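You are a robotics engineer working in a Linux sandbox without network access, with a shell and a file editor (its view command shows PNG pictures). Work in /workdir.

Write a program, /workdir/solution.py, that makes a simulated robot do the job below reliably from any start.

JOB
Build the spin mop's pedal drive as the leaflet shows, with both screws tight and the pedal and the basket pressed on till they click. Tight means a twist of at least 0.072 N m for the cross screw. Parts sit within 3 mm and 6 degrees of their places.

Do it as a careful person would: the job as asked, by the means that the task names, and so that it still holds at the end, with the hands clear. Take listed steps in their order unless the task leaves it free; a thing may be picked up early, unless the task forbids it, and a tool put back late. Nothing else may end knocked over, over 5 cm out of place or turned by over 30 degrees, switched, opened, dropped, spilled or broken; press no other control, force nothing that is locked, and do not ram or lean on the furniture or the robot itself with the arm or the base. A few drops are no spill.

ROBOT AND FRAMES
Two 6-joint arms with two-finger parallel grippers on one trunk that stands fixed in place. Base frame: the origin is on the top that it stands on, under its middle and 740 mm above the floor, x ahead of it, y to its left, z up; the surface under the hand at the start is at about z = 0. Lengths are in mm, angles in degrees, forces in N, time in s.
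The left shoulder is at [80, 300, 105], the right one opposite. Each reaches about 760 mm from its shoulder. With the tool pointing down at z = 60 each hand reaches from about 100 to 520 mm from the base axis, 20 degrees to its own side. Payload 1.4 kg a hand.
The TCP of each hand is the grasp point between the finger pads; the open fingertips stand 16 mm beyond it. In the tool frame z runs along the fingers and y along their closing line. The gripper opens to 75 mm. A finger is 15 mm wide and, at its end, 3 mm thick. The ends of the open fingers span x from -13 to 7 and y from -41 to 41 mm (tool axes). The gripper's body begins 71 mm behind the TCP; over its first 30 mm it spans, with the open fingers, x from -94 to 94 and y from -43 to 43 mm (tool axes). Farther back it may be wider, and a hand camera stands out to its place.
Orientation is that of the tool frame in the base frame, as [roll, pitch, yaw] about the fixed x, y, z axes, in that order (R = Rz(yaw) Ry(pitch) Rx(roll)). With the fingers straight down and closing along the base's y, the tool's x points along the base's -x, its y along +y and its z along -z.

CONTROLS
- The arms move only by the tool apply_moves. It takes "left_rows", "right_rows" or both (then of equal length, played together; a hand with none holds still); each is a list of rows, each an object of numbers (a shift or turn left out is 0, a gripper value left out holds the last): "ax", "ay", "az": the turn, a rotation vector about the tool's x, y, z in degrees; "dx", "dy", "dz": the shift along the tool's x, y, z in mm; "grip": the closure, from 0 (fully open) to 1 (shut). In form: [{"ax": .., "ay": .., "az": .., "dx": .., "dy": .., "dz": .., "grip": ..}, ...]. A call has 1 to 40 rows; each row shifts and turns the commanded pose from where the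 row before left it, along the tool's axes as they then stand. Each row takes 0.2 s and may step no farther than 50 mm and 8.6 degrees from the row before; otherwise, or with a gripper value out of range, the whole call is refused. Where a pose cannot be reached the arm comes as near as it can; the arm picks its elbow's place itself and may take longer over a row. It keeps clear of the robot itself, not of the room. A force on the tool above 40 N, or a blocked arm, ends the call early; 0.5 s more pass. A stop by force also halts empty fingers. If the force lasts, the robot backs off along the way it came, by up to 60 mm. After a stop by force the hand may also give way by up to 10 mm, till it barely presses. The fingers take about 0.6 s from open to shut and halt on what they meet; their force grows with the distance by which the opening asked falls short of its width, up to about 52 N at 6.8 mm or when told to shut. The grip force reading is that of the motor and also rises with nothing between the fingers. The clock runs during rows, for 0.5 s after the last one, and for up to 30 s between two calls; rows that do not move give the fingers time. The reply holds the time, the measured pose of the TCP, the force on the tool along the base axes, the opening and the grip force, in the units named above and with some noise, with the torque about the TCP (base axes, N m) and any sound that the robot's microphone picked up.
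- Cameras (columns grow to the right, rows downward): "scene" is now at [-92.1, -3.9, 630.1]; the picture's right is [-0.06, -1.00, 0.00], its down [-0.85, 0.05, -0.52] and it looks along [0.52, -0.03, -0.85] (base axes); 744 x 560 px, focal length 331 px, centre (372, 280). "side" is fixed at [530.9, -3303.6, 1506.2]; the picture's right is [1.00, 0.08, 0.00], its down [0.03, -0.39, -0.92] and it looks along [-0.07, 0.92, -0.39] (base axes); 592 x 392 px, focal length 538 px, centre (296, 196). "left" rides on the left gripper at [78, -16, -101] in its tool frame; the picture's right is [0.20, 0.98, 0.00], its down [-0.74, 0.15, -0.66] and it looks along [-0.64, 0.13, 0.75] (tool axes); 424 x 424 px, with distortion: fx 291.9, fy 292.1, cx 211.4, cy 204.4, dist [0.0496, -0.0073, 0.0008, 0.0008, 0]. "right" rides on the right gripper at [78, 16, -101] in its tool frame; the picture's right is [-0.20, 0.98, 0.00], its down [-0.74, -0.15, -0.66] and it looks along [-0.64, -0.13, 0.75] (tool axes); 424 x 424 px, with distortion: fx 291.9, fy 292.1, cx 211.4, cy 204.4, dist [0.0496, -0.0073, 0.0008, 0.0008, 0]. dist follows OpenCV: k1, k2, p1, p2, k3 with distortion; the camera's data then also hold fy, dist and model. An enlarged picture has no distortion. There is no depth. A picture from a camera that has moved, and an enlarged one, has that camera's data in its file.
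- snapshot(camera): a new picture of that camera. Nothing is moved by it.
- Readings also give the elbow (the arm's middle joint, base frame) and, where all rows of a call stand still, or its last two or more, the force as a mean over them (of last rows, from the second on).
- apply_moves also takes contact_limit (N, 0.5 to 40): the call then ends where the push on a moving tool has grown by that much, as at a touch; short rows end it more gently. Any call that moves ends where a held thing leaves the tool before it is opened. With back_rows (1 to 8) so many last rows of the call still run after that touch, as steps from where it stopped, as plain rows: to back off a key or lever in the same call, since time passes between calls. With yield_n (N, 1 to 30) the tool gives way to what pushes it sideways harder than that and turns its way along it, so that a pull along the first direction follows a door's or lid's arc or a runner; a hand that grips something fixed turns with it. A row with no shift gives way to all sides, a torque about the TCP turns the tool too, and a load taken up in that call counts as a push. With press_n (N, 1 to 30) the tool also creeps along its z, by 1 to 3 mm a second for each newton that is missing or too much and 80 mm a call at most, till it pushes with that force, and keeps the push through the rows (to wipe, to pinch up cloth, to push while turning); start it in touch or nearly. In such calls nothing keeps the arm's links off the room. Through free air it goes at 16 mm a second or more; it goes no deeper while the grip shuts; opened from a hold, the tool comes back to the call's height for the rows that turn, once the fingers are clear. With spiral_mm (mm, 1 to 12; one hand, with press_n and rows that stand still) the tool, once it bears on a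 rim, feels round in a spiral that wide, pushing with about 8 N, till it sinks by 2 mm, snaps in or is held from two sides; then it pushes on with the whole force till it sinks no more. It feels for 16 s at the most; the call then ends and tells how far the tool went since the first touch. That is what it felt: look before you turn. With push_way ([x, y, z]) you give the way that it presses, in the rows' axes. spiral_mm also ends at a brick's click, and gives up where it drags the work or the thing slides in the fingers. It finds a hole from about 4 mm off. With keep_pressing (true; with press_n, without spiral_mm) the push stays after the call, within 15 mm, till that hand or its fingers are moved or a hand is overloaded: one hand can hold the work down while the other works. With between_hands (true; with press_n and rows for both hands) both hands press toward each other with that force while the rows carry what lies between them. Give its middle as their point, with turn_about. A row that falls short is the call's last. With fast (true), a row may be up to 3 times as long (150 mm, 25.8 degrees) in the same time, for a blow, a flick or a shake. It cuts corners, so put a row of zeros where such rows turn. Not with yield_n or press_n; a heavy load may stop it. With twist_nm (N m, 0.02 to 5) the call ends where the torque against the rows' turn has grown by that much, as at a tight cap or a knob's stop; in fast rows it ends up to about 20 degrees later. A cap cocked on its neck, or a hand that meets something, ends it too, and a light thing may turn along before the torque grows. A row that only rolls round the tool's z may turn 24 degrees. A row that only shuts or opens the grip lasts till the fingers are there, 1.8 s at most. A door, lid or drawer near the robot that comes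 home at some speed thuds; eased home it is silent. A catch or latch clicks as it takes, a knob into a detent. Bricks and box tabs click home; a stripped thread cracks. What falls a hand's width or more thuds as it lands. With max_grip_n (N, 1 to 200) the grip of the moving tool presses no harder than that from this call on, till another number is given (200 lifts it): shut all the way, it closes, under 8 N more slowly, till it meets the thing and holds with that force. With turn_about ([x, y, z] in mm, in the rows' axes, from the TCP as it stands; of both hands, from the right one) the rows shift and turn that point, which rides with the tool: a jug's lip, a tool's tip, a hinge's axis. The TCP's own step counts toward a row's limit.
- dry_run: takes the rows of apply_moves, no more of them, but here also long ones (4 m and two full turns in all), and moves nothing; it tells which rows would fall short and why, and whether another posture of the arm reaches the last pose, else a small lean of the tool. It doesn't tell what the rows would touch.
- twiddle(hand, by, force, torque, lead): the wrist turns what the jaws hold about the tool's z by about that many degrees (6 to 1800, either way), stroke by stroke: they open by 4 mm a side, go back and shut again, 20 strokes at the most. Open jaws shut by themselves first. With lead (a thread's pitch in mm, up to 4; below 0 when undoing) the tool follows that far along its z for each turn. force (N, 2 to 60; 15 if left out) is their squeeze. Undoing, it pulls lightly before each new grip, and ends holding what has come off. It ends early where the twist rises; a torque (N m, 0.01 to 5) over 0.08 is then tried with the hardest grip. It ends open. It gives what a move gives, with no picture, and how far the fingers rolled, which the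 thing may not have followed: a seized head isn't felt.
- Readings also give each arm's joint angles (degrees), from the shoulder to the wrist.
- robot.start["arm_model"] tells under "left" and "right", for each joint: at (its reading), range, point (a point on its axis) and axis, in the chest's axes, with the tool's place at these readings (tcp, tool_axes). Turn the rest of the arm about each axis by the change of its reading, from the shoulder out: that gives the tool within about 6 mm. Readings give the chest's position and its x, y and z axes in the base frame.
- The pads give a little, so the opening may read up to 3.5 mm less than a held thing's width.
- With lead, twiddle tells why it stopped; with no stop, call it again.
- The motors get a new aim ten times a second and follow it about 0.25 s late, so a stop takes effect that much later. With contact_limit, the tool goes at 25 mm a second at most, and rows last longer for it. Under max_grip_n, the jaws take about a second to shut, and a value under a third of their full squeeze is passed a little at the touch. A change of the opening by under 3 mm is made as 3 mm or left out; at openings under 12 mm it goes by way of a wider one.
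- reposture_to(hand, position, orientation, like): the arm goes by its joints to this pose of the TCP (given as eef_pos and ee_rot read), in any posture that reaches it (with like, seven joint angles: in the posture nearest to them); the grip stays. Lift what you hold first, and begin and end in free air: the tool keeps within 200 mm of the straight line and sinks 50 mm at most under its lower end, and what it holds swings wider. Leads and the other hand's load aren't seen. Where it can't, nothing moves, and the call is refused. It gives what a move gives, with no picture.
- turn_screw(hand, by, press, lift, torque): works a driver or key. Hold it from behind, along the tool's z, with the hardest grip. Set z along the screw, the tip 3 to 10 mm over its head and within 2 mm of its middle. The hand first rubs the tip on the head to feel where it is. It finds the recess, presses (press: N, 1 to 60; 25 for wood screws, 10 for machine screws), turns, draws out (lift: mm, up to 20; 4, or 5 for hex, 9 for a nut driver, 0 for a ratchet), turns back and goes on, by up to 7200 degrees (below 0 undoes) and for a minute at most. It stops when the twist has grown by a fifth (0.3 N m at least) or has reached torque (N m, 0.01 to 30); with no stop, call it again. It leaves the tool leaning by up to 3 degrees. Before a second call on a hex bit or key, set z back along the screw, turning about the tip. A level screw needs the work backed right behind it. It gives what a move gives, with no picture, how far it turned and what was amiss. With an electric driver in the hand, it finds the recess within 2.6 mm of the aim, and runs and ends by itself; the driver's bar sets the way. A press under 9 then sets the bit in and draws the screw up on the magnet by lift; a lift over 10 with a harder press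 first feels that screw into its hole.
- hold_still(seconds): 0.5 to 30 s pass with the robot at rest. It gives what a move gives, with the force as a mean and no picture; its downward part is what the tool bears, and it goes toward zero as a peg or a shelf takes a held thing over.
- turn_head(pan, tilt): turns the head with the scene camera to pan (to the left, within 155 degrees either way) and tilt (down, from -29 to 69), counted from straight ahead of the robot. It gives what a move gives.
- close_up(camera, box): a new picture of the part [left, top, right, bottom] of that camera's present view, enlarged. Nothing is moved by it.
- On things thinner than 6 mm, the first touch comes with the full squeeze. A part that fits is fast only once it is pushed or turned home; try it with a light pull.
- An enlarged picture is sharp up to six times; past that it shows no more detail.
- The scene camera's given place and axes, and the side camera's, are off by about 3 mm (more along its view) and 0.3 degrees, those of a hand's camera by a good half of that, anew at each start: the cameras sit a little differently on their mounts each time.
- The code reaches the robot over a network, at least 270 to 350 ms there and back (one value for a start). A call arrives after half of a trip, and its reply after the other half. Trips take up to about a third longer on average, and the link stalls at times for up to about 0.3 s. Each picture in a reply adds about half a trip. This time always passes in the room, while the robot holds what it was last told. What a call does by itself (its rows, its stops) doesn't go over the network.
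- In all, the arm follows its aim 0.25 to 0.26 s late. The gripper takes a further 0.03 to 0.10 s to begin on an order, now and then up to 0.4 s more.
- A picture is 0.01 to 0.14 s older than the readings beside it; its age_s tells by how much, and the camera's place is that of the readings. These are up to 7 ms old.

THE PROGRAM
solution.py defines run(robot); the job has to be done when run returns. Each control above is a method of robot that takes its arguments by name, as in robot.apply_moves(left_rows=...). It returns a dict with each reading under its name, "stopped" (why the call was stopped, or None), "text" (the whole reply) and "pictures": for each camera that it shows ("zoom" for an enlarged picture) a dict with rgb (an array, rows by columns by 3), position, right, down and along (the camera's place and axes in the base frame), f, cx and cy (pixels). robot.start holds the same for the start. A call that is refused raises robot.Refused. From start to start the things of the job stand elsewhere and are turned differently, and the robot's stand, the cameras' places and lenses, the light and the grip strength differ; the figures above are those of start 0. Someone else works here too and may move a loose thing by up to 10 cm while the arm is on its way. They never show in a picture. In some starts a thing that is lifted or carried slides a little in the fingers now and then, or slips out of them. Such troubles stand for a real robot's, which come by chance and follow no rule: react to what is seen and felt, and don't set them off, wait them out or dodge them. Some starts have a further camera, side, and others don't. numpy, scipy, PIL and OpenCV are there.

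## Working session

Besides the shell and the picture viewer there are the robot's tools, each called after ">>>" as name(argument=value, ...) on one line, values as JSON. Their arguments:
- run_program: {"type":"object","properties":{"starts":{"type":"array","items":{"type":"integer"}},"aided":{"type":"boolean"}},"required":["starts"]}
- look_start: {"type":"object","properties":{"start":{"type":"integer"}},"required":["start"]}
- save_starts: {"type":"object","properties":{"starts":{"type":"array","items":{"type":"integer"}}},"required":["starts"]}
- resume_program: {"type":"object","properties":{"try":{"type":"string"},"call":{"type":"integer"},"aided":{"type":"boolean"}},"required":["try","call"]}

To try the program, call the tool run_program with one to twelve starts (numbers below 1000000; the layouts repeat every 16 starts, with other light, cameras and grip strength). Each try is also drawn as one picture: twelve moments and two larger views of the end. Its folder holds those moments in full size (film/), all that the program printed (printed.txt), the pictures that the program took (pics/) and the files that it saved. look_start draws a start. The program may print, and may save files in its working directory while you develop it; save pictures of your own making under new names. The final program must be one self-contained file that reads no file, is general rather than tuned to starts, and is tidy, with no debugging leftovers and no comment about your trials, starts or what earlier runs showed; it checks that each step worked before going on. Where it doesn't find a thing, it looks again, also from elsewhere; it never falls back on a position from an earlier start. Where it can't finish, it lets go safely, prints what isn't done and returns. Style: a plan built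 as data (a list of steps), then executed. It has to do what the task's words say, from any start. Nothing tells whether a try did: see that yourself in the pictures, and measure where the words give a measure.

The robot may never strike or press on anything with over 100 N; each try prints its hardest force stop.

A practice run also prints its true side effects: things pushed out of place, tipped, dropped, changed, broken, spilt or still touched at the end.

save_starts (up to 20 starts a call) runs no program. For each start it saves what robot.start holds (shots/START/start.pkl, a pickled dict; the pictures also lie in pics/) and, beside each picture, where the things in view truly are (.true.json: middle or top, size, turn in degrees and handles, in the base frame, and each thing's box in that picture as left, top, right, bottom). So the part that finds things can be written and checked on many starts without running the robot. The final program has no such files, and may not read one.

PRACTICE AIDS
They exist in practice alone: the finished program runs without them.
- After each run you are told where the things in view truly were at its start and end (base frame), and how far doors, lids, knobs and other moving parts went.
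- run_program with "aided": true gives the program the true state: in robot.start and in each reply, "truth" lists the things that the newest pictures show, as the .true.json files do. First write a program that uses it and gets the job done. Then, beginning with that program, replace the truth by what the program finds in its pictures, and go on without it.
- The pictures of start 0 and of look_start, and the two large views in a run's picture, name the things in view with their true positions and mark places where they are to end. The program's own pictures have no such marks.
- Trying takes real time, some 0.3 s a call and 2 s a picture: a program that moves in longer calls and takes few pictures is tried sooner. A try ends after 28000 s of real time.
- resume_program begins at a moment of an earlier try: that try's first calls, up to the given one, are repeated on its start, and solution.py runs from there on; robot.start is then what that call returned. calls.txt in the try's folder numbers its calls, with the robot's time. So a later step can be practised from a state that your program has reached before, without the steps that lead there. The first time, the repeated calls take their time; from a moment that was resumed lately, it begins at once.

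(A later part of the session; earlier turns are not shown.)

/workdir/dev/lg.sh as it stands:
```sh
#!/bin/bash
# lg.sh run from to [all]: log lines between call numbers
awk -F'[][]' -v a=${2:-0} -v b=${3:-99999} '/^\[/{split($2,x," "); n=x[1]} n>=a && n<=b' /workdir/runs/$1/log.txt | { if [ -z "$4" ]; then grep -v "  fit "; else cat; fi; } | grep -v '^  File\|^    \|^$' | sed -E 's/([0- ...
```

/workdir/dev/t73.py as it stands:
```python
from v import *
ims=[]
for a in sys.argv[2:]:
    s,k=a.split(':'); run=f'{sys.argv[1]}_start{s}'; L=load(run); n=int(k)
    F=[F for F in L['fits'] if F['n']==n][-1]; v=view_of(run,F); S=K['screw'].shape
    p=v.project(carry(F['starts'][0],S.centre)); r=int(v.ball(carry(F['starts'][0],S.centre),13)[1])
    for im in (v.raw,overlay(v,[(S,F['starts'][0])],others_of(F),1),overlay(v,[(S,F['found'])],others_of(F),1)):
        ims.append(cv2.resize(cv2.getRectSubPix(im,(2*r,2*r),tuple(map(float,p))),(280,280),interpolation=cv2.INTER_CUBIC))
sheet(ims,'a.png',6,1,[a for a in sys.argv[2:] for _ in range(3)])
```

```bash
cd /workdir && for s in 59 62 63 53 57 60; do echo "== $s"; sh dev/lg.sh 049_start$s 0 99999 all | grep -B3 "TROUBLE" | grep -v "^--" | grep -v " spring" | cut -c1-150; done
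```

```text
== 59
[226 341s] fit left housing 0.94/0.95 sh0.67 d [-0.8 0.4 1. ] r [ 0.1 0.2 -0.1]
[457 702s] fit right screw 1 0.54/0.62 sh1.00 d [ 1.2 -1.3 -0.4] r [ 5.3 0.9 -2.6]
[457 702s] fit right screw 1 0.55/0.59 sh1.00 d [-0.1 -0.4 1.7] r [ 4.3 -2.9 0.1]
[457 702s] fit right screw 1 0.52/0.60 sh1.00 d [ 1.2 -1.3 -0.4] r [ 5.5 0.8 -2.5]
[457 702s] TROUBLE the screw 1 is not where it was seen 
[553 839s] fit right screw 2 0.54/0.60 sh1.00 d [ 0.1 -0.2 -2.1] r [1. 1.4 1.9]
[553 839s] fit right screw 2 0.57/0.62 sh0.99 d [-0.1 0. -0.5] r [-0.3 -0.1 0.4]
[553 839s] fit right screw 2 0.54/0.60 sh1.00 d [ 0.1 -0.2 -2.1] r [1. 1.4 1.9]
[553 839s] TROUBLE the screw 2 is not where it was seen 
== 62
[445 646s] under 0.82 17.44 16.59 2.30
[449 651s] fit left cover 1.00/0.93 sh0.78 d [ 3.7 -0.9 5.1] r [ 2.2 1.4 -4. ]
[449 651s] under 0.93 17.21 17.54 2.38
[449 651s] TROUBLE the cover is not seen in its place 
[524 774s] settled after 2
[529 781s] pick miss [-1.02 -0.46 -5.78]
[530 783s] closed 0.0
[534 788s] TROUBLE the fingers missed the screw 1 
[610 907s] fit left screw 2 0.48/0.52 sh1.00 d [11.2 -7.3 -8.7] r [-6.2 0.3 -1.4]
[610 907s] fit left screw 2 0.58/0.60 sh1.00 d [ 1.8 -0.6 -2.8] r [-0.1 0.1 -6.5]
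[610 907s] fit left screw 2 0.48/0.52 sh1.00 d [11.2 -7.3 -8.7] r [-6.2 0.3 -1.4]
[610 907s] TROUBLE the screw 2 is not where it was seen 
== 63
[277 419s] fit left white gear 0.07/0.09 sh0.93 d [29.5 -5.7 3. ] r [-2.1 1.6 -4.4]
[277 419s] fit left white gear 0.11/0.14 sh0.92 d [ 0.8 -0.5 1.8] r [ 8. -0.1 -0.5]
[277 419s] fit left white gear 0.07/0.09 sh0.91 d [33.7 -3.4 -1.5] r [ 3.5 -5.9 -11.7]
[277 419s] TROUBLE the white gear is not where it was seen 
[315 472s] closed 14.0
[317 474s] fit left white gear (held) 0.99/0.90 sh0.88 d [-0.2 0.2 0. ] r [-0.5 0.1 -0.8]
[319 480s] reply apply_moves {'stopped': 'stopped in row 20 (left hand): the held thing left the tool; the commanded pose is now the measured one', 's
[319 480s] TROUBLE the left arm was stopped: stopped in row 20 (left hand): the held thing left the tool; the commanded pose is now the measured one 
[346 523s] pick miss [-0.95 0.31 -0.22]
[347 525s] closed 14.0
[348 527s] reply apply_moves {'stopped': 'stopped in row 5 (right hand): the held thing left the tool; the commanded pose is now the measured one', 's
[348 527s] TROUBLE the right arm was stopped: stopped in row 5 (right hand): the held thing left the tool; the commanded pose is now the measured one 
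== 53
[912 1450s] settled after 1
[915 1455s] pick miss [0.69 1.06 5.69]
[916 1456s] closed 31.2
[916 1456s] TROUBLE the right hand cannot reach that far 
== 57
[145 204s] fit left bar 0.23/0.15 sh0.43 d [ 43.1 -77.4 -19.2] r [0.7 1.1 1.6]
[145 204s] fit left bar 0.35/0.25 sh0.49 d [ 20.9 -23.5 -40.4] r [ 2.3 0.3 -1.1]
[145 204s] fit left bar 0.47/0.41 sh0.24 d [ 67.9 -105.4 -36. ] r [-1. -0.7 0.7]
[145 204s] TROUBLE the bar is not where it was seen 
[419 601s] closed 15.3
[421 603s] fit right cover (held) 1.00/0.94 sh0.51 d [ 0.7 0.2 -0.6] r [-0.1 -0.2 0.4]
[423 606s] reply apply_moves {'stopped': 'stopped in row 3 (right hand): the held thing left the tool; the commanded pose is now the measured one', 's
[423 606s] TROUBLE the right arm was stopped: stopped in row 3 (right hand): the held thing left the tool; the commanded pose is now the measured one 
== 60
[111 157s] closed 15.9
[113 159s] fit left bar (held) 0.98/0.86 sh0.74 d [-0.4 0.5 0.7] r [-3.3 -0.8 0.2]
[115 162s] reply apply_moves {'stopped': 'stopped in row 4 (left hand): the held thing left the tool; the commanded pose is now the measured one', 'st
[115 162s] TROUBLE the left arm was stopped: stopped in row 4 (left hand): the held thing left the tool; the commanded pose is now the measured one 
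[331 448s] fit left white gear 0.04/0.03 sh0.77 d [-27.6 -29.8 -2.5] r [ 2. -1.6 5.5]
[331 448s] fit left white gear 0.05/0.03 sh0.75 d [-0.6 -0.2 1. ] r [-0.8 1.9 -0.5]
[331 448s] fit left white gear 0.14/0.13 sh0.73 d [ 81.2 -11.9 1. ] r [ 0.4 0.6 14.1]
[331 448s] TROUBLE the white gear is not where it was seen 
[369 493s] closed 14.4
[371 495s] fit left white gear (held) 0.86/0.80 sh0.87 d [ 0. 0.3 -0.2] r [-0.2 0.1 -0.2]
[373 498s] reply apply_moves {'stopped': 'stopped in row 5 (left hand): the held thing left the tool; the commanded pose is now the measured one', 'st
[373 498s] TROUBLE the left arm was stopped: stopped in row 5 (left hand): the held thing left the tool; the commanded pose is now the measured one 
```

```bash
cd /workdir/dev && diff -rq ../src ../src_049; python t73.py 049 59:457 59:553 62:610 62:521; sh lg.sh 049_start62 405 535 | cut -c1-130 | grep -v settled
```

```text
Files ../src/d_parts.py and ../src_049/d_parts.py differ
Files ../src/e_see.py and ../src_049/e_see.py differ
Files ../src/i_bench.py and ../src_049/i_bench.py differ
Files ../src/l_hand.py and ../src_049/l_hand.py differ
Files ../src/m_job.py and ../src_049/m_job.py differ
[405 586s] sunk 27.0 [-1.4 -0.4 27.4 0.1 1. -0.1] [-0.5 0.8 -0.9]
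[409 594s] sunk -3 [-0.2 0. 3.8 -0.2 0.7 -0. ] [-4.5 4.1 4.3]
[413 600s] sunk -3 [ 1.1 -0.2 4.3 0.2 0.8 1.1] [0.3 0.8 5.6]
[417 606s] sunk -3 [ 1.3 2.7 4.1 0.1 0.9 -1.9] [-4.4 4.3 4.5]
[421 612s] sunk -3 [2. 0.1 4.3 0.3 0.9 1.5] [-1.1 1.9 6.9]
[425 618s] sunk -3 [ 2.5 3.1 4.2 0.2 0.9 -3. ] [-2.2 2.1 5.1]
[429 624s] sunk -3 [ 3.3 -2.1 4.2 0.6 1. 2.6] [-0.2 0.6 6.8]
[433 631s] sunk -3 [ 3.4 2.9 4.2 0.4 1.1 -3.8] [-4.2 1.9 5.1]
[441 641s] under 0.51 15.59 17.14 2.13
[445 646s] under 0.82 17.44 16.59 2.30
[449 651s] under 0.93 17.21 17.54 2.38
[449 651s] TROUBLE the cover is not seen in its place 
[454 660s] under 0.60 15.40 17.08 2.08
[458 666s] under 0.83 17.25 16.98 2.33
[462 670s] under 0.87 17.12 16.90 2.51
[462 670s] cover direct 3.99 relay inf
[473 688s] pick miss [ 0.41 -0.17 -0.74]
[474 689s] closed 15.0
[481 702s] cover left tilt 23.08 q [-35. 25. -15. -25. -11. -27.]
[486 713s] lined up 33 [ 0.6 1. 36.4 -0.3 -0.9 -0. ]
[489 717s] sunk 27.0 [-0.9 0. 26.3 -0.9 0.3 -0. ] [-1.9 1.1 -0.5]
[493 725s] sunk -3 [ 1.7 0.1 2.7 -0.1 0.5 -0. ] [-0.7 -0.2 4.9]
[497 730s] sunk -3 [1.8 0.4 2.7 0.1 0.5 1.1] [-3. 2.9 2.7]
[501 737s] sunk -3 [ 1.8 2.8 2.8 -0. 0.3 -1.5] [-1.7 0.6 3.3]
[506 744s] sunk -3 [ 4.6 0.4 1. 0.1 -0.2 2.3] [-2.2 1.7 3.1]
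[514 754s] under 0.95 13.40 13.19 0.09
[514 754s] === STATE 7 screw 1 wall 31.1
[514 754s] screw 1 direct inf relay 16.86
[529 781s] pick miss [-1.02 -0.46 -5.78]
[530 783s] closed 0.0
[534 788s] TROUBLE the fingers missed the screw 1 Traceback (most recent call last):
  File "/workdir/dev/t73.py", line 5, in <module>
    F=[F for F in L['fits'] if F['n']==n][-1]; v=view_of(run,F); S=K['screw'].shape
      ~~~~~~~~~~~~~~~~~~~~~~~~~~~~~~~~~~~^^^^
IndexError: list index out of range
```

View /workdir/pics/a.png

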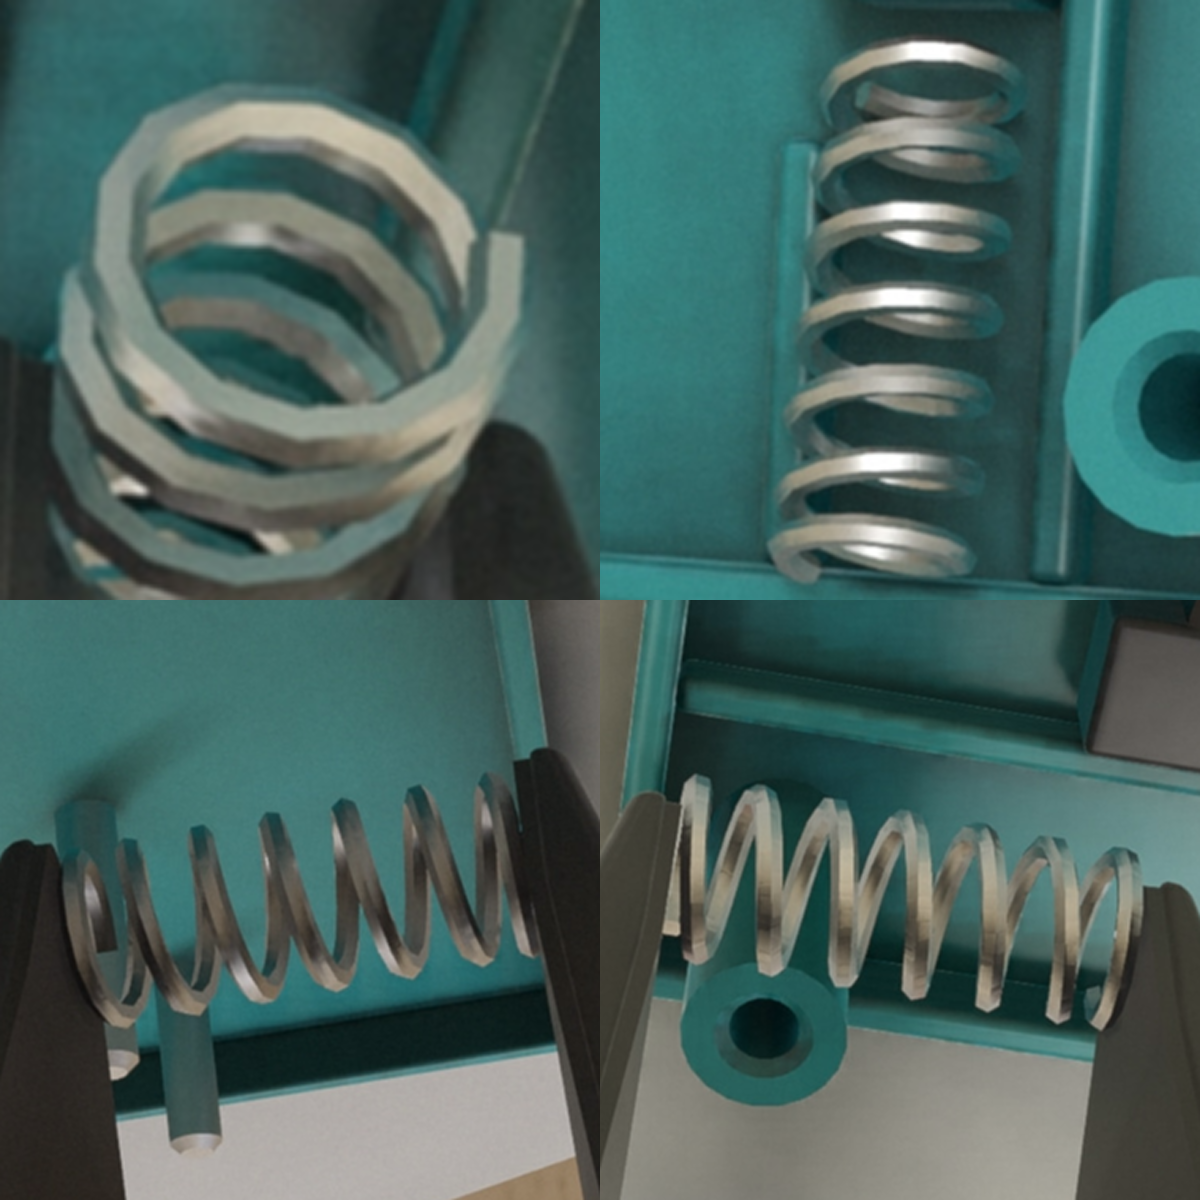

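```bash
cd /workdir && ls && wc -l src/*.py && cat dev/dry.sh && cat dev/m17.py
```

```text
dev
k0.py
mont.py
old
pics
runs
shots
solution.py
src
src_041
src_042
src_043
src_043b
src_044
src_045
src_047
src_048
src_049
start0
   114 src/a_base.py
    61 src/b_kin.py
   139 src/c_shape.py
   228 src/d_parts.py
   310 src/e_see.py
    95 src/f_body.py
   103 src/g_model.py
   257 src/h_arm.py
   370 src/i_bench.py
   178 src/j_move.py
   123 src/k_hand.py
   168 src/l_hand.py
   346 src/m_job.py
   252 src/n_screw.py
    87 src/o_work.py
    32 src/y_plan.py
    11 src/z_run.py
  2874 total
#!/bin/bash
cd /workdir; python dev/dry.py 0 1 2 3 4 5 6 7 > dev/d1.txt 2>&1 & python dev/dry.py 8 9 10 11 12 13 14 15 > dev/d2.txt 2>&1; wait
cat dev/d1.txt dev/d2.txt | grep -v "made up\| stay " | uniq -c | sed -E 's/([0-9]\.[0-9]{1})[0-9]+/\1/g; s/  +/ /g; s/^ 1 //; s/ cpu .*//' | cut -c1-230 | head -60
def rel(b,step):
    x=b.offset(step); return np.r_[x[:3],degrees(x[3:])].round(1)
def tru(b,cam,screw):
    if not _Dev.last: return ''
    T=_Dev.last; c=[t for t in T if t['name']=='gear cover']; s=[t for t in T if t['name'].startswith('cross screw') and 'driver' not in t['name'] and norm(np.array(t['centre'][:2])-screw.middle[:2])<30]
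    return (s and c and round((s[0]['yaw']-c[0]['yaw'])%360)),c and c[0]['yaw'],s and s[0]['centre']

def run(robot):
    n=_STARTS.get(tuple(map(float,robot.start['pictures']['scene']['position'])),100); say('start',n); _Dev.cap=1200; _Dev.wall=55
    b=Worker(robot,PLAN); b.get_ready(); b.ATTEMPTS=4
    steps=[0,1,4,6,14,15] if n in (5,6,9,10,12) else [0,1,4,6,15,14] if n==13 else [0,6,7,9,11,13] if n in (0,1,3) else [0,6,8,10,12,13]
    if n in (6,10):
        push=Arm.push; Arm.push=lambda s,*a: None if s.load else push(s,*a)
    for k in steps:
        step=PLAN[k]
        if step.mate=='yellow gear' or k==2 and 1 not in steps: step=replace(step,mate=None)
        _dump(b,f'{k} {step.part}')
        try:
            if (n,k) in ((1,7),(12,6)): b.slide_work(step); say('SLID')
            b.perform(step)
        except Trouble as t:
            print('GAVE UP at',k,t); say('GAVE UP',t); b.wind_up()
            if k in (6,7,8): break
    _dump(b,'end'); print('END'); b.wind_up()
```

```bash
cd /workdir && cat src/i_bench.py
```

```text
# ---------------------------------------------------------------- knowing where things are

@dataclass(eq=False)
class Thing:
    """'place' is its pose on the table, or in its parent (a thing or a hand) while it rides on that; None while it is not known.
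    'home' is where it was first picked up, and 'tried' lists the holds that were tried on it since it was last laid down.
    'met' tells whether it was ever seen, 'wound' how far it has been screwed in, and 'fast' whether it was heard or felt to go home."""
    name: str
    kind: Kind
    place: np.ndarray = None
    parent: object = None
    spot: int = None
    home: np.ndarray = None
    met: bool = False
    wound: float = 0.0
    fast: bool = False
    tried: list = field(default_factory=list)

    @property
    def root(self):
        """The thing that bears it, or it itself."""
        return self.parent.root if isinstance(self.parent, Thing) else self

    @property
    def pose(self):
        return self.place if self.parent is None else self.parent.pose @ self.place

    @property
    def middle(self):
        return carry(self.pose, self.kind.shape.centre)

    @property
    def askew(self):
        """Whether it has toppled, or leans or lies on something by mishap."""
        off = to_twist(inv(self.kind.resting(self.pose)) @ self.pose)
        return not self.parent and (norm(off[3:]) > radians(6) or norm(off[:3]) > 9)

    def turned(self, axis, most, step=2.0):
        """Its pose, and those turned about an axis through its middle by up to 'most' degrees either way."""
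        angles = radians(np.arange(0, most + 0.1, step))
        turns = pose(Rotation.from_rotvec(np.outer(np.r_[angles, -angles[1:]], axis)).as_matrix())
        return pose(at=self.middle) @ turns @ pose(at=-self.middle) @ self.pose

    def put(self, place, parent=None):
        self.place, self.parent, self.spot = place, parent, None


def peaks(image, most, floor):
    """The rows and columns of an image's highest local maxima."""
    found = np.argwhere((image == cv2.dilate(image, np.ones((9, 9), np.uint8))) & (image > floor))
    return found[np.argsort(-image[tuple(found.T)])][:most]


def paint(mask, view, points):
    """Fills the outline that the points have in the view."""
    ahead = carry(inv(view.pose), points)
    ahead = ahead[ahead[:, 2] > 10]
    if len(ahead) > 2:
        cv2.fillConvexPoly(mask, cv2.convexHull(view.pixel(ahead).clip(-2e4, 2e4).round().astype(np.int32)), 1)


class Bench:
    """The robot's arms and cameras, and what they have found out about the things on the table.
    A fit needs the merit GOOD to bear out a thing where it is expected, and SURE to find it elsewhere."""
    GOOD, SURE = 0.6, 0.72

    def __init__(self, robot):
        self.robot, self.model, self.clutter = robot, Calibration(robot.start), Clutter()
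        self.arms = {hand: Arm(robot, hand, self.model) for hand in SIDES}
        self.lenses = {name: View(robot.start["pictures"][name], np.eye(4)) for name in ("scene", *SIDES)}
        table = kinds()
        self.things = {name: Thing(name, table[name.rstrip(" 12")]) for name in (
            "leaflet", "housing", "cover", "basket", "white gear", "yellow gear", "spindle", "bar", "pedal", "screwdriver",
            "block", "rest", "spring", "screw 1", "screw 2")}
        self.things["spring"].put(shift(z=SPRING_ON_REST), self.things["rest"])

    def known(self, *but):
        return [thing for thing in self.things.values() if thing.place is not None and thing.root.place is not None and thing not in but]

    def other(self, arm):
        return next(other for other in self.arms.values() if other is not arm)

    def obstacles(self, arm, *but, planned=True):
        """What is in the way of an arm, with the other arm where it is planned to be or where it now is."""
        other = self.other(arm)
        frames = self.model.frames(other.hand, other.q[None] if not planned else FOLDED[None] if other.station is None else other.station)
        centres, radii = arm_balls(frames)
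        balls = gripper_balls(other.hand, other.width)[-21:]
        centres = np.concatenate([centres, carry(frames[-1], np.r_[balls[:, :3], [[-8, 0, -10], [-30, 0, -45]]])], 1)
        placed = [(thing.kind.blocks, thing.pose) for thing in self.known(arm.load, *but)] + [(KEEP_OUT, np.eye(4))]
        return Obstacles(placed, (np.concatenate(centres), np.tile(np.r_[radii, balls[:, 3], 45, 55], len(centres))), self.clutter)

    # ------------------------------------------------------------ taking pictures

    def camera(self, name):
        arm = self.arms.get(name)
        return self.model.camera(name, arm.q, arm.slack) if arm else self.model.camera(name)

    def viewed(self, name, picture):
        where = self.camera(name)
        clouds = [cloud for hand, arm in self.arms.items() if hand != name for cloud in arm_outlines(arm.frames, hand, arm.width)]
        clouds += [solid.corners for solid in MAST]
        return View(picture, where, self.lenses[name].white, [carry(inv(where), cloud) for cloud in clouds], name)

    def zoomed(self, name, corner, size):
        box = np.r_[corner, corner + size].round(2).tolist()
        return self.robot.close_up(camera=name, box=box)["pictures"]["zoom"]

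    def picture(self, name, centre=None, radius=None):
        """A view of a ball around this centre, as near as the camera has it, or all that the camera sees."""
        lens = self.lenses[name]
        size, middle = lens.size.astype(float), lens.size / 2
        if centre is not None:
            lens.pose = self.camera(name)
            middle, reach = lens.ball(centre, radius)
            size *= np.clip(2 * reach / size.min(), 1 / 6, 1)
        return self.viewed(name, self.zoomed(name, np.clip(middle - size / 2, 0, lens.size - size), size))

    def overview(self):
        """The scene camera's whole view, at twice the size."""
        half = self.lenses["scene"].size / 2
        tiles = [[self.zoomed("scene", half * [i, j], half) for i in (0, 1)] for j in (0, 1)]
        return self.viewed("scene", dict(tiles[0][0], rgb=np.vstack([np.hstack([t["rgb"] for t in row]) for row in tiles])))

    def hiding(self, view, thing, at):
        """The shapes that may stand between the camera and a thing near this point."""
        eye, others = view.pose[:3, 3], []
        way = unit(at - eye)
        for other in self.known(thing):
            along = (other.middle - eye) @ way
            aside = norm(other.middle - eye - along * way)
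            if aside < other.kind.shape.radius + thing.kind.shape.radius and along < norm(at - eye) + 100:
                others.append((other.kind.shape, other.pose))
        arm = self.arms.get(view.camera)
        return others + ([(fingers(arm.width), arm.pose)] if arm else [])

    # ------------------------------------------------------------ looking at things whose place is roughly known

    def fitted(self, view, thing, starts, reach, spread):
        """The best fit of a thing near these poses. The spring's coil may be rolled any way, which its pose leaves out."""
        shape, level = thing.kind.shape, not isinstance(thing.parent, Arm)
        others = self.hiding(view, thing, carry(starts[0], shape.centre))
        axes = thing.parent.pose[:3, :3] if thing.parent else np.eye(3)
        found = locate(view, shape, starts, reach, spread, others, axes, level)
        if thing.name != "spring":
            return found
        rolls = np.split(found.pose @ spin(radians(np.arange(0, 360, 20)), 1), 3)
        return max((locate(view, shape, some, 7, spread, others, axes, level) for some in rolls), key=lambda f: f.merit).unrolled(starts[0][:3, 2])

    def best_twin(self, thing, found):
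        """The best of the fits that are whole teeth apart."""
        kind, others = thing.kind, self.hiding(found.view, thing, carry(found.pose, thing.kind.shape.centre))
        twins = [fit(found.view, kind.shape, found.pose @ spin(k * kind.period / kind.twins), doubt(0.3, 0.5), 0, others)
                 for k in range(1, kind.twins)]
        return max([found] + twins, key=lambda f: f.edges)

    def note(self, thing, found):
        """Takes in a fit of a thing that rests on the table."""
        frame = levelled(found.pose @ inv(thing.kind.lie))
        if thing.spot is None or np.abs(to_twist(inv(self.model.spot(thing.spot)) @ frame) * [1, 1, 0, 0, 0, 50]).max() > self.error(found.view.camera):
            thing.spot = self.model.new_spot(frame, 20)
        covariance = found.covariance(thing.kind.shape)
        arm = self.arms.get(found.view.camera)
        q, slack = (arm.q, arm.slack) if arm else (np.zeros(6), np.zeros(6))
        thing.place = self.model.add(Sighting(found.view.camera, q, slack, found.local, covariance, thing.spot, thing.kind.lie))
        thing.met, found.view.pose = True, self.camera(found.view.camera)
        for other in self.known(thing):
            if other.spot is not None:
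                other.place = self.model.spot(other.spot) @ other.kind.lie

    def error(self, camera):
        """How far off, in mm, a thing may seem to this camera, by how well it is calibrated."""
        postures = len({tuple(s.q.round(1)) for s in self.model.sightings if s.camera == camera})
        return 5 if camera == "scene" else (45, 22, 14, 10, 7)[min(postures, 4)]

    def is_level(self, thing, found):
        """Whether a fit has the thing lying on the table, for all that the camera can tell."""
        off, error = to_twist(inv(thing.kind.resting(found.pose)) @ found.pose), self.error(found.view.camera)
        return off @ np.linalg.solve(found.covariance(thing.kind.shape) + np.diag(doubt(error / 3, error / 6) ** 2), off) < 30

    def sight(self, camera, thing, reach=8, view=None):
        """Looks at a thing where it should rest on the table. Tells whether it is there."""
        view = view or self.picture(camera, thing.middle, thing.kind.shape.radius + reach + 4)
        if thing.askew:
            return self.sight_askew(view, thing, thing.turned(thing.pose[:3, 2], 8, 4), reach, self.GOOD)
        spread = doubt(max(2, reach / 3), [0.12 * reach + 0.5] * 2 + [3])
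        fits = [self.fitted(view, thing, thing.turned(UP, 0.25 * reach), reach, spread)]
        if fits[0].merit < 0.8:
            fits += [self.fitted(view, thing, [fits[0].pose], 2, spread), self.fitted(view, thing, thing.turned(UP, 12, 3), reach + 10, spread)]
        best = max(fits, key=lambda f: f.merit)
        if best.merit > self.GOOD and not self.is_level(thing, best):
            fits += [self.fitted(view, thing, [thing.kind.resting(best.pose), thing.pose], reach, doubt([4, 4, 0.3], [0.1, 0.1, 3]))]
        found = max(fits, key=lambda f: (f.merit + 0.04 * (f is fits[0])) * self.is_level(thing, f))
        moved = norm(carry(found.pose, thing.kind.shape.centre) - thing.middle) > reach + 4
        there = found.merit > max(self.GOOD, moved * self.SURE) and self.is_level(thing, found)
        if there and found.share > 0.2:
            self.note(thing, found)
        fallen = thing.home is not None and best.merit > 0.8
        return there or fallen and self.sight_askew(view, thing, [best.pose], 2, 0.8)

    def sight_askew(self, view, thing, starts, reach, least):
        """Looks at a thing that may lie anyhow. Tells whether it is there."""
        found = self.fitted(view, thing, starts, reach, doubt(10, 8))
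        found = self.fitted(view, thing, found.pose @ spin(radians([0, -5, 5, -10, 10])), 2, doubt(3, 4))
        if found.merit > least and found.share > 0.3:
            thing.put(thing.kind.unrolled(self.best_twin(thing, found).pose))
        return found.merit > least and found.share > 0.3

    def sight_rider(self, view, thing, starts, reach, spread):
        """Looks at a thing that is held or lies on another one, and takes over its pose there. Tells whether it is there."""
        found = self.fitted(view, thing, starts, reach, spread)
        if found.merit > self.GOOD:
            shape, start = thing.kind.shape, min(starts, key=lambda T: norm(to_twist(inv(T) @ found.pose) * [1, 1, 1, 50, 50, 50]))
            prior = np.linalg.inv(stiffness_of(shape, start, spread, thing.parent.pose[:3, :3]))
            step = prior @ np.linalg.solve(prior + found.covariance(shape), to_twist(inv(start) @ found.pose))
            thing.place, thing.met = inv(thing.parent.pose) @ start @ from_twist(step), True
        return found.merit > self.GOOD

    def find_mount(self, arm):
        """Finds where the hand's camera sits, from how it sees the fingers."""
        view = self.picture(arm.hand, arm.pose[:3, 3], arm.width / 2 + 22)
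        found = locate(view, fingers(arm.width), [arm.pose], 6, doubt(3, 0.1), level=False)
        if found.outline > 0.3:
            eye = inv(found.local)[:3, 3]
            self.model.add_mount(arm.hand, eye + FINGERS_SEEM_NEARER * unit(eye))

    # ------------------------------------------------------------ searching

    def silhouettes(self, view, *but):
        mask = np.zeros(view.raw.shape[:2], np.uint8)
        for thing in self.known(*but):
            for block in thing.kind.blocks[:1 if thing.name == "leaflet" else None]:
                paint(mask, view, carry(thing.pose, block.corners))
        return cv2.dilate(mask, np.ones((2 * int(view.f / 130) + 1,) * 2, np.uint8))

    def find_leaflet(self, view):
        """Finds the leaflet by its three rows of four teal drawings, and then by its outline. Tells whether it was found."""
        lines = norm(np.dstack(slopes(blurred(view.rgb[..., 1], 1.0))), axis=2) > 0.04 * view.rgb[..., 1] + view.grain
        drawn = np.minimum(*(blurred(mask.astype(np.float32), view.f / 70) for mask in (view.tinted("teal") > 0.25, lines)))
        inside = [(x, 0, z) for x in (-150, -50, 50, 150) for z in (48, 135, 210)]
        outside = [(x, 0, z) for x in (-150, -50, 50, 150) for z in (0, 275)] + [(x, 0, z) for x in (-225, 225) for z in (48, 135, 210)]
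        x, y = (grid.ravel() for grid in np.mgrid[200:900:16, -700:700:16])
        yaws = np.arctan2(y, x) + np.arange(-1.6, 1.6, 0.1)[:, None] - pi / 2

        def scored(yaw):
            column, row = view.project(carry(flat(x, y, yaw) @ CARD, inside + outside)).clip(0, view.size - 1).astype(int).T
            return np.sqrt(drawn[row[:12], column[:12]]).mean(0) - drawn[row[12:], column[12:]].mean(0)

        leaflet, scores = self.things["leaflet"], np.array([scored(yaw) for yaw in yaws])
        for _ in range(20):
            i, j = np.unravel_index(np.argmax(scores), scores.shape)
            starts = flat(x[j], y[j], yaws[i, j] + radians([0, -3, 3, -6, 6]))
            found = self.fitted(view, leaflet, starts, 15, doubt([9, 9, 1], [0.3, 0.3, 3]))
            if found.merit > 0.55 and found.share > 0.4:
                leaflet.put(levelled(found.pose))
                return True
            scores[(np.hypot(x - x[j], y - y[j]) < 40) & (np.abs(yaws - yaws[i, j]) < 0.25)] = -1
        return False

    def table_top(self, view, grid, pixels):
        """Which points of a level grid the view shows on the table: within the hull of the grey ground before the wall."""
        seen = view.shows(pixels) & (cv2.transform(grid, inv(self.things["leaflet"].pose)[1:2]) < 100)
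        grey = cv2.erode((seen & (sample(view.strange, pixels) == 0)).astype(np.uint8), np.ones((5, 5)))
        _, labels, stats, _ = cv2.connectedComponentsWithStats(grey)
        hull, areas = np.zeros_like(grey), stats[:, cv2.CC_STAT_AREA] * (np.arange(len(stats)) > 0)
        if areas.any():
            cv2.fillConvexPoly(hull, cv2.convexHull(cv2.findNonZero((areas > 0.2 * areas.max())[labels].astype(np.uint8))), 1)
        return seen & (hull > 0)

    def candidates(self, view, thing, *beneath):
        """Places where the view shows a patch of about the thing's colour and size, on the table or on the things 'beneath'."""
        shape = thing.kind.shape
        cell = max(1.5, shape.radius / 12)
        grid = np.stack(np.broadcast_arrays(*np.ogrid[-120:900:cell, -800:800:cell], carry(thing.kind.lie, shape.centre)[2]), -1, dtype=np.float32)
        pixels = view.pixel(cv2.transform(grid, inv(view.pose)[:3])).astype(np.float32)
        usable = self.table_top(view, grid, pixels) & (sample(self.silhouettes(view, thing, *beneath), pixels) == 0)
        patch = sample(view.tinted(shape.colour) if shape.colour else view.speckle, pixels)
        if thing.name == "basket":
            patch = np.maximum(patch - 0.35, sample(view.speckle, pixels))
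        width = shape.radius / cell
        crowd = blurred(patch if shape.colour else np.maximum(patch, sample(view.strange, pixels)), 1.1 * width)
        lumps = blurred(patch * usable, 0.4 * width) - (0.8 if shape.colour else 1.5) * crowd
        return [grid[i, j] for i, j in peaks(lumps * usable, 6, 0.03)]

    def stands_out(self, found, shape):
        """How much more the fitted outline of a metal thing is marked inside than the ground around it."""
        view, inside = found.view, np.zeros(found.view.raw.shape[:2], np.uint8)
        paint(inside, view, carry(found.pose, shape.corners))
        apart = cv2.distanceTransform(1 - inside, cv2.DIST_L2, 3) * found.local[2, 3] / view.f
        marks = norm(np.dstack(slopes(blurred(view.rgb, 1.0))), axis=2) / (view.rgb.mean(2) + 0.1) > 0.04 + 2 * view.grain
        return marks[inside > 0].mean() - 3 * (marks | (view.strange > 0))[(apart > 2.5) & (apart < 6)].mean()

    def search(self, view, thing):
        """Looks for a thing all over the view, and at the likely places closely. Tells whether it was found."""
        kind, metal = thing.kind, thing.kind.shape.colour is None
        turns = spin(np.linspace(0, kind.period, 25 if metal else int(kind.period / radians(5)) + 1, endpoint=False))
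        centre = carry(kind.lie, max(kind.shape.solids or [kind.shape], key=lambda bulk: bulk.radius).centre) * [1, 1, 0]
        for point in self.candidates(view, thing):
            rough = self.fitted(view.around(point, 1.9 * kind.shape.radius), thing, shift(*point[:2]) @ turns @ pose(at=-centre) @ kind.lie,
                                0.4 * kind.shape.radius, doubt([4, 4, 1], [0.4, 0.4, 4]))
            if rough.merit < (0.4 if metal else 0.55):
                continue
            middle = carry(rough.pose, kind.shape.centre)
            near = self.picture(view.camera, middle, 1.3 * kind.shape.radius + 10)
            starts = shift(*middle) @ (turns if metal else turns[:1]) @ shift(*-middle) @ rough.pose
            thing.put(rough.pose)
            found = self.fitted(near, thing, starts, 4, doubt([3, 3, 1.5], [0.6, 0.6, 4]))
            if found.share > 0.4 and found.merit > self.SURE and (not metal or found.merit + self.stands_out(found, kind.shape) > 1.25):
                thing.put(found.pose)
                self.note(thing, self.best_twin(thing, found))
                return True
            thing.put(None)
        return False

    def search_askew(self, view, thing):
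        """Looks for a coloured thing that has fallen on another one or has toppled."""
        kind, shape, period = thing.kind, thing.kind.shape, thing.kind.period / thing.kind.twins
        heading, lean, yaw = np.array([(heading, lean, yaw) for lean in radians(kind.leans) for heading in np.linspace(0, 2 * pi, 2 + int(lean / 0.06))[1:]
                                       for yaw in np.arange(0, period, min(period / 2, radians(12)))]).T
        poses = pose(turn(2, heading) @ turn(0, lean) @ turn(2, yaw - heading) @ kind.lie[:3, :3]) @ pose(at=-shape.centre)
        heights = 10 - carry(poses, shape.corners)[..., 2:].min(1)
        unlike = [other for other in self.known() if other.kind.shape.colour != shape.colour and other.name != "leaflet"]
        for point in self.candidates(view, thing, *unlike)[:3]:
            near = self.picture(view.camera, point, 1.5 * shape.radius + 15)
            if self.sight_askew(near, thing, pose(at=near.on_level(near.project(point), heights)) @ poses, 0.4 * shape.radius, self.SURE):
                return

    def blemishes(self, view, host):
        """The pixels at which something unknown seems to lie on the flat top of a thing."""
        x, y, z = DECKS[host.name]
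        pixels = view.project(carry(host.pose, np.stack(np.broadcast_arrays(*np.ogrid[-x:x + 1, -y:y + 1], z), -1)))
        lower = [other for other in self.known() if carry(other.pose, other.kind.shape.corners)[:, 2].max() < host.pose[2, 3] + z]
        bare = (1 - view.tinted(host.kind.shape.colour)) * (self.silhouettes(view, host, self.things["leaflet"], *lower) == 0)
        return [pixels[i, j] for i, j in peaks(blurred(sample(bare, pixels) * view.shows(pixels), 4), 4, 0.25)]

    def search_on_things(self, view, thing):
        """Looks for a metal thing that lies or leans on another one."""
        kind, centred = thing.kind, pose(at=-thing.kind.shape.centre)
        leans = spin(-radians(kind.leans), int(thing.name != "spring"))
        poses = (spin(np.linspace(0, kind.period, 24, endpoint=False))[:, None] @ leans).reshape(-1, 4, 4) @ pose(kind.lie[:3, :3]) @ centred
        hosts = [host for host in self.known() if host.name in DECKS and not host.parent and view.is_near(host.middle)]
        for host, pixel in [(host, pixel) for host in hosts for pixel in self.blemishes(view, host)]:
            level = host.pose[2, 3] + DECKS[host.name][2] + carry(kind.lie, kind.shape.centre)[2] + 0.5
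            point = view.on_level(pixel, level)
            near = self.picture(view.camera, point, 30)
            fits = [self.fitted(near, thing, some, 0.6 * kind.shape.radius, doubt([3, 3, 1.5], 6)) for some in np.split(pose(at=point) @ poses, 6)]
            found = max(fits, key=lambda f: f.merit * (f.share > 0.7))
            if found.merit > 0.65 and found.share > 0.7:
                middle = near.on_level(near.project(carry(found.pose, kind.shape.centre)), level)
                return thing.put(inv(host.pose) @ kind.unrolled(pose(found.pose[:3, :3], middle) @ centred), host)

    def has_gone(self, view, thing):
        """Whether the thing's place is in plain view, and it is not there."""
        shown = Edges(view, thing.kind.shape, thing.pose, self.hiding(view, thing, thing.middle)).share
        return view.is_near(thing.middle) and shown > 0.35 and not self.sight(view.camera, thing, 6)

    def survey(self, view):
        """Checks the loose things that the view should show, searches for the missing ones and maps the rest."""
        if self.things["leaflet"].place is None and not self.find_leaflet(view):
            return
        loose = [thing for thing in self.things.values() if not thing.parent and thing.name != "leaflet"]
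        for thing in loose:
            if thing.place is not None and self.has_gone(view, thing):
                thing.put(None)
        for thing in loose:
            if thing.place is None and not self.search(view, thing) and thing.met:
                (self.search_askew if thing.kind.shape.colour else self.search_on_things)(view, thing)
        self.clutter.update(view, view.strange, self.silhouettes(view))
```

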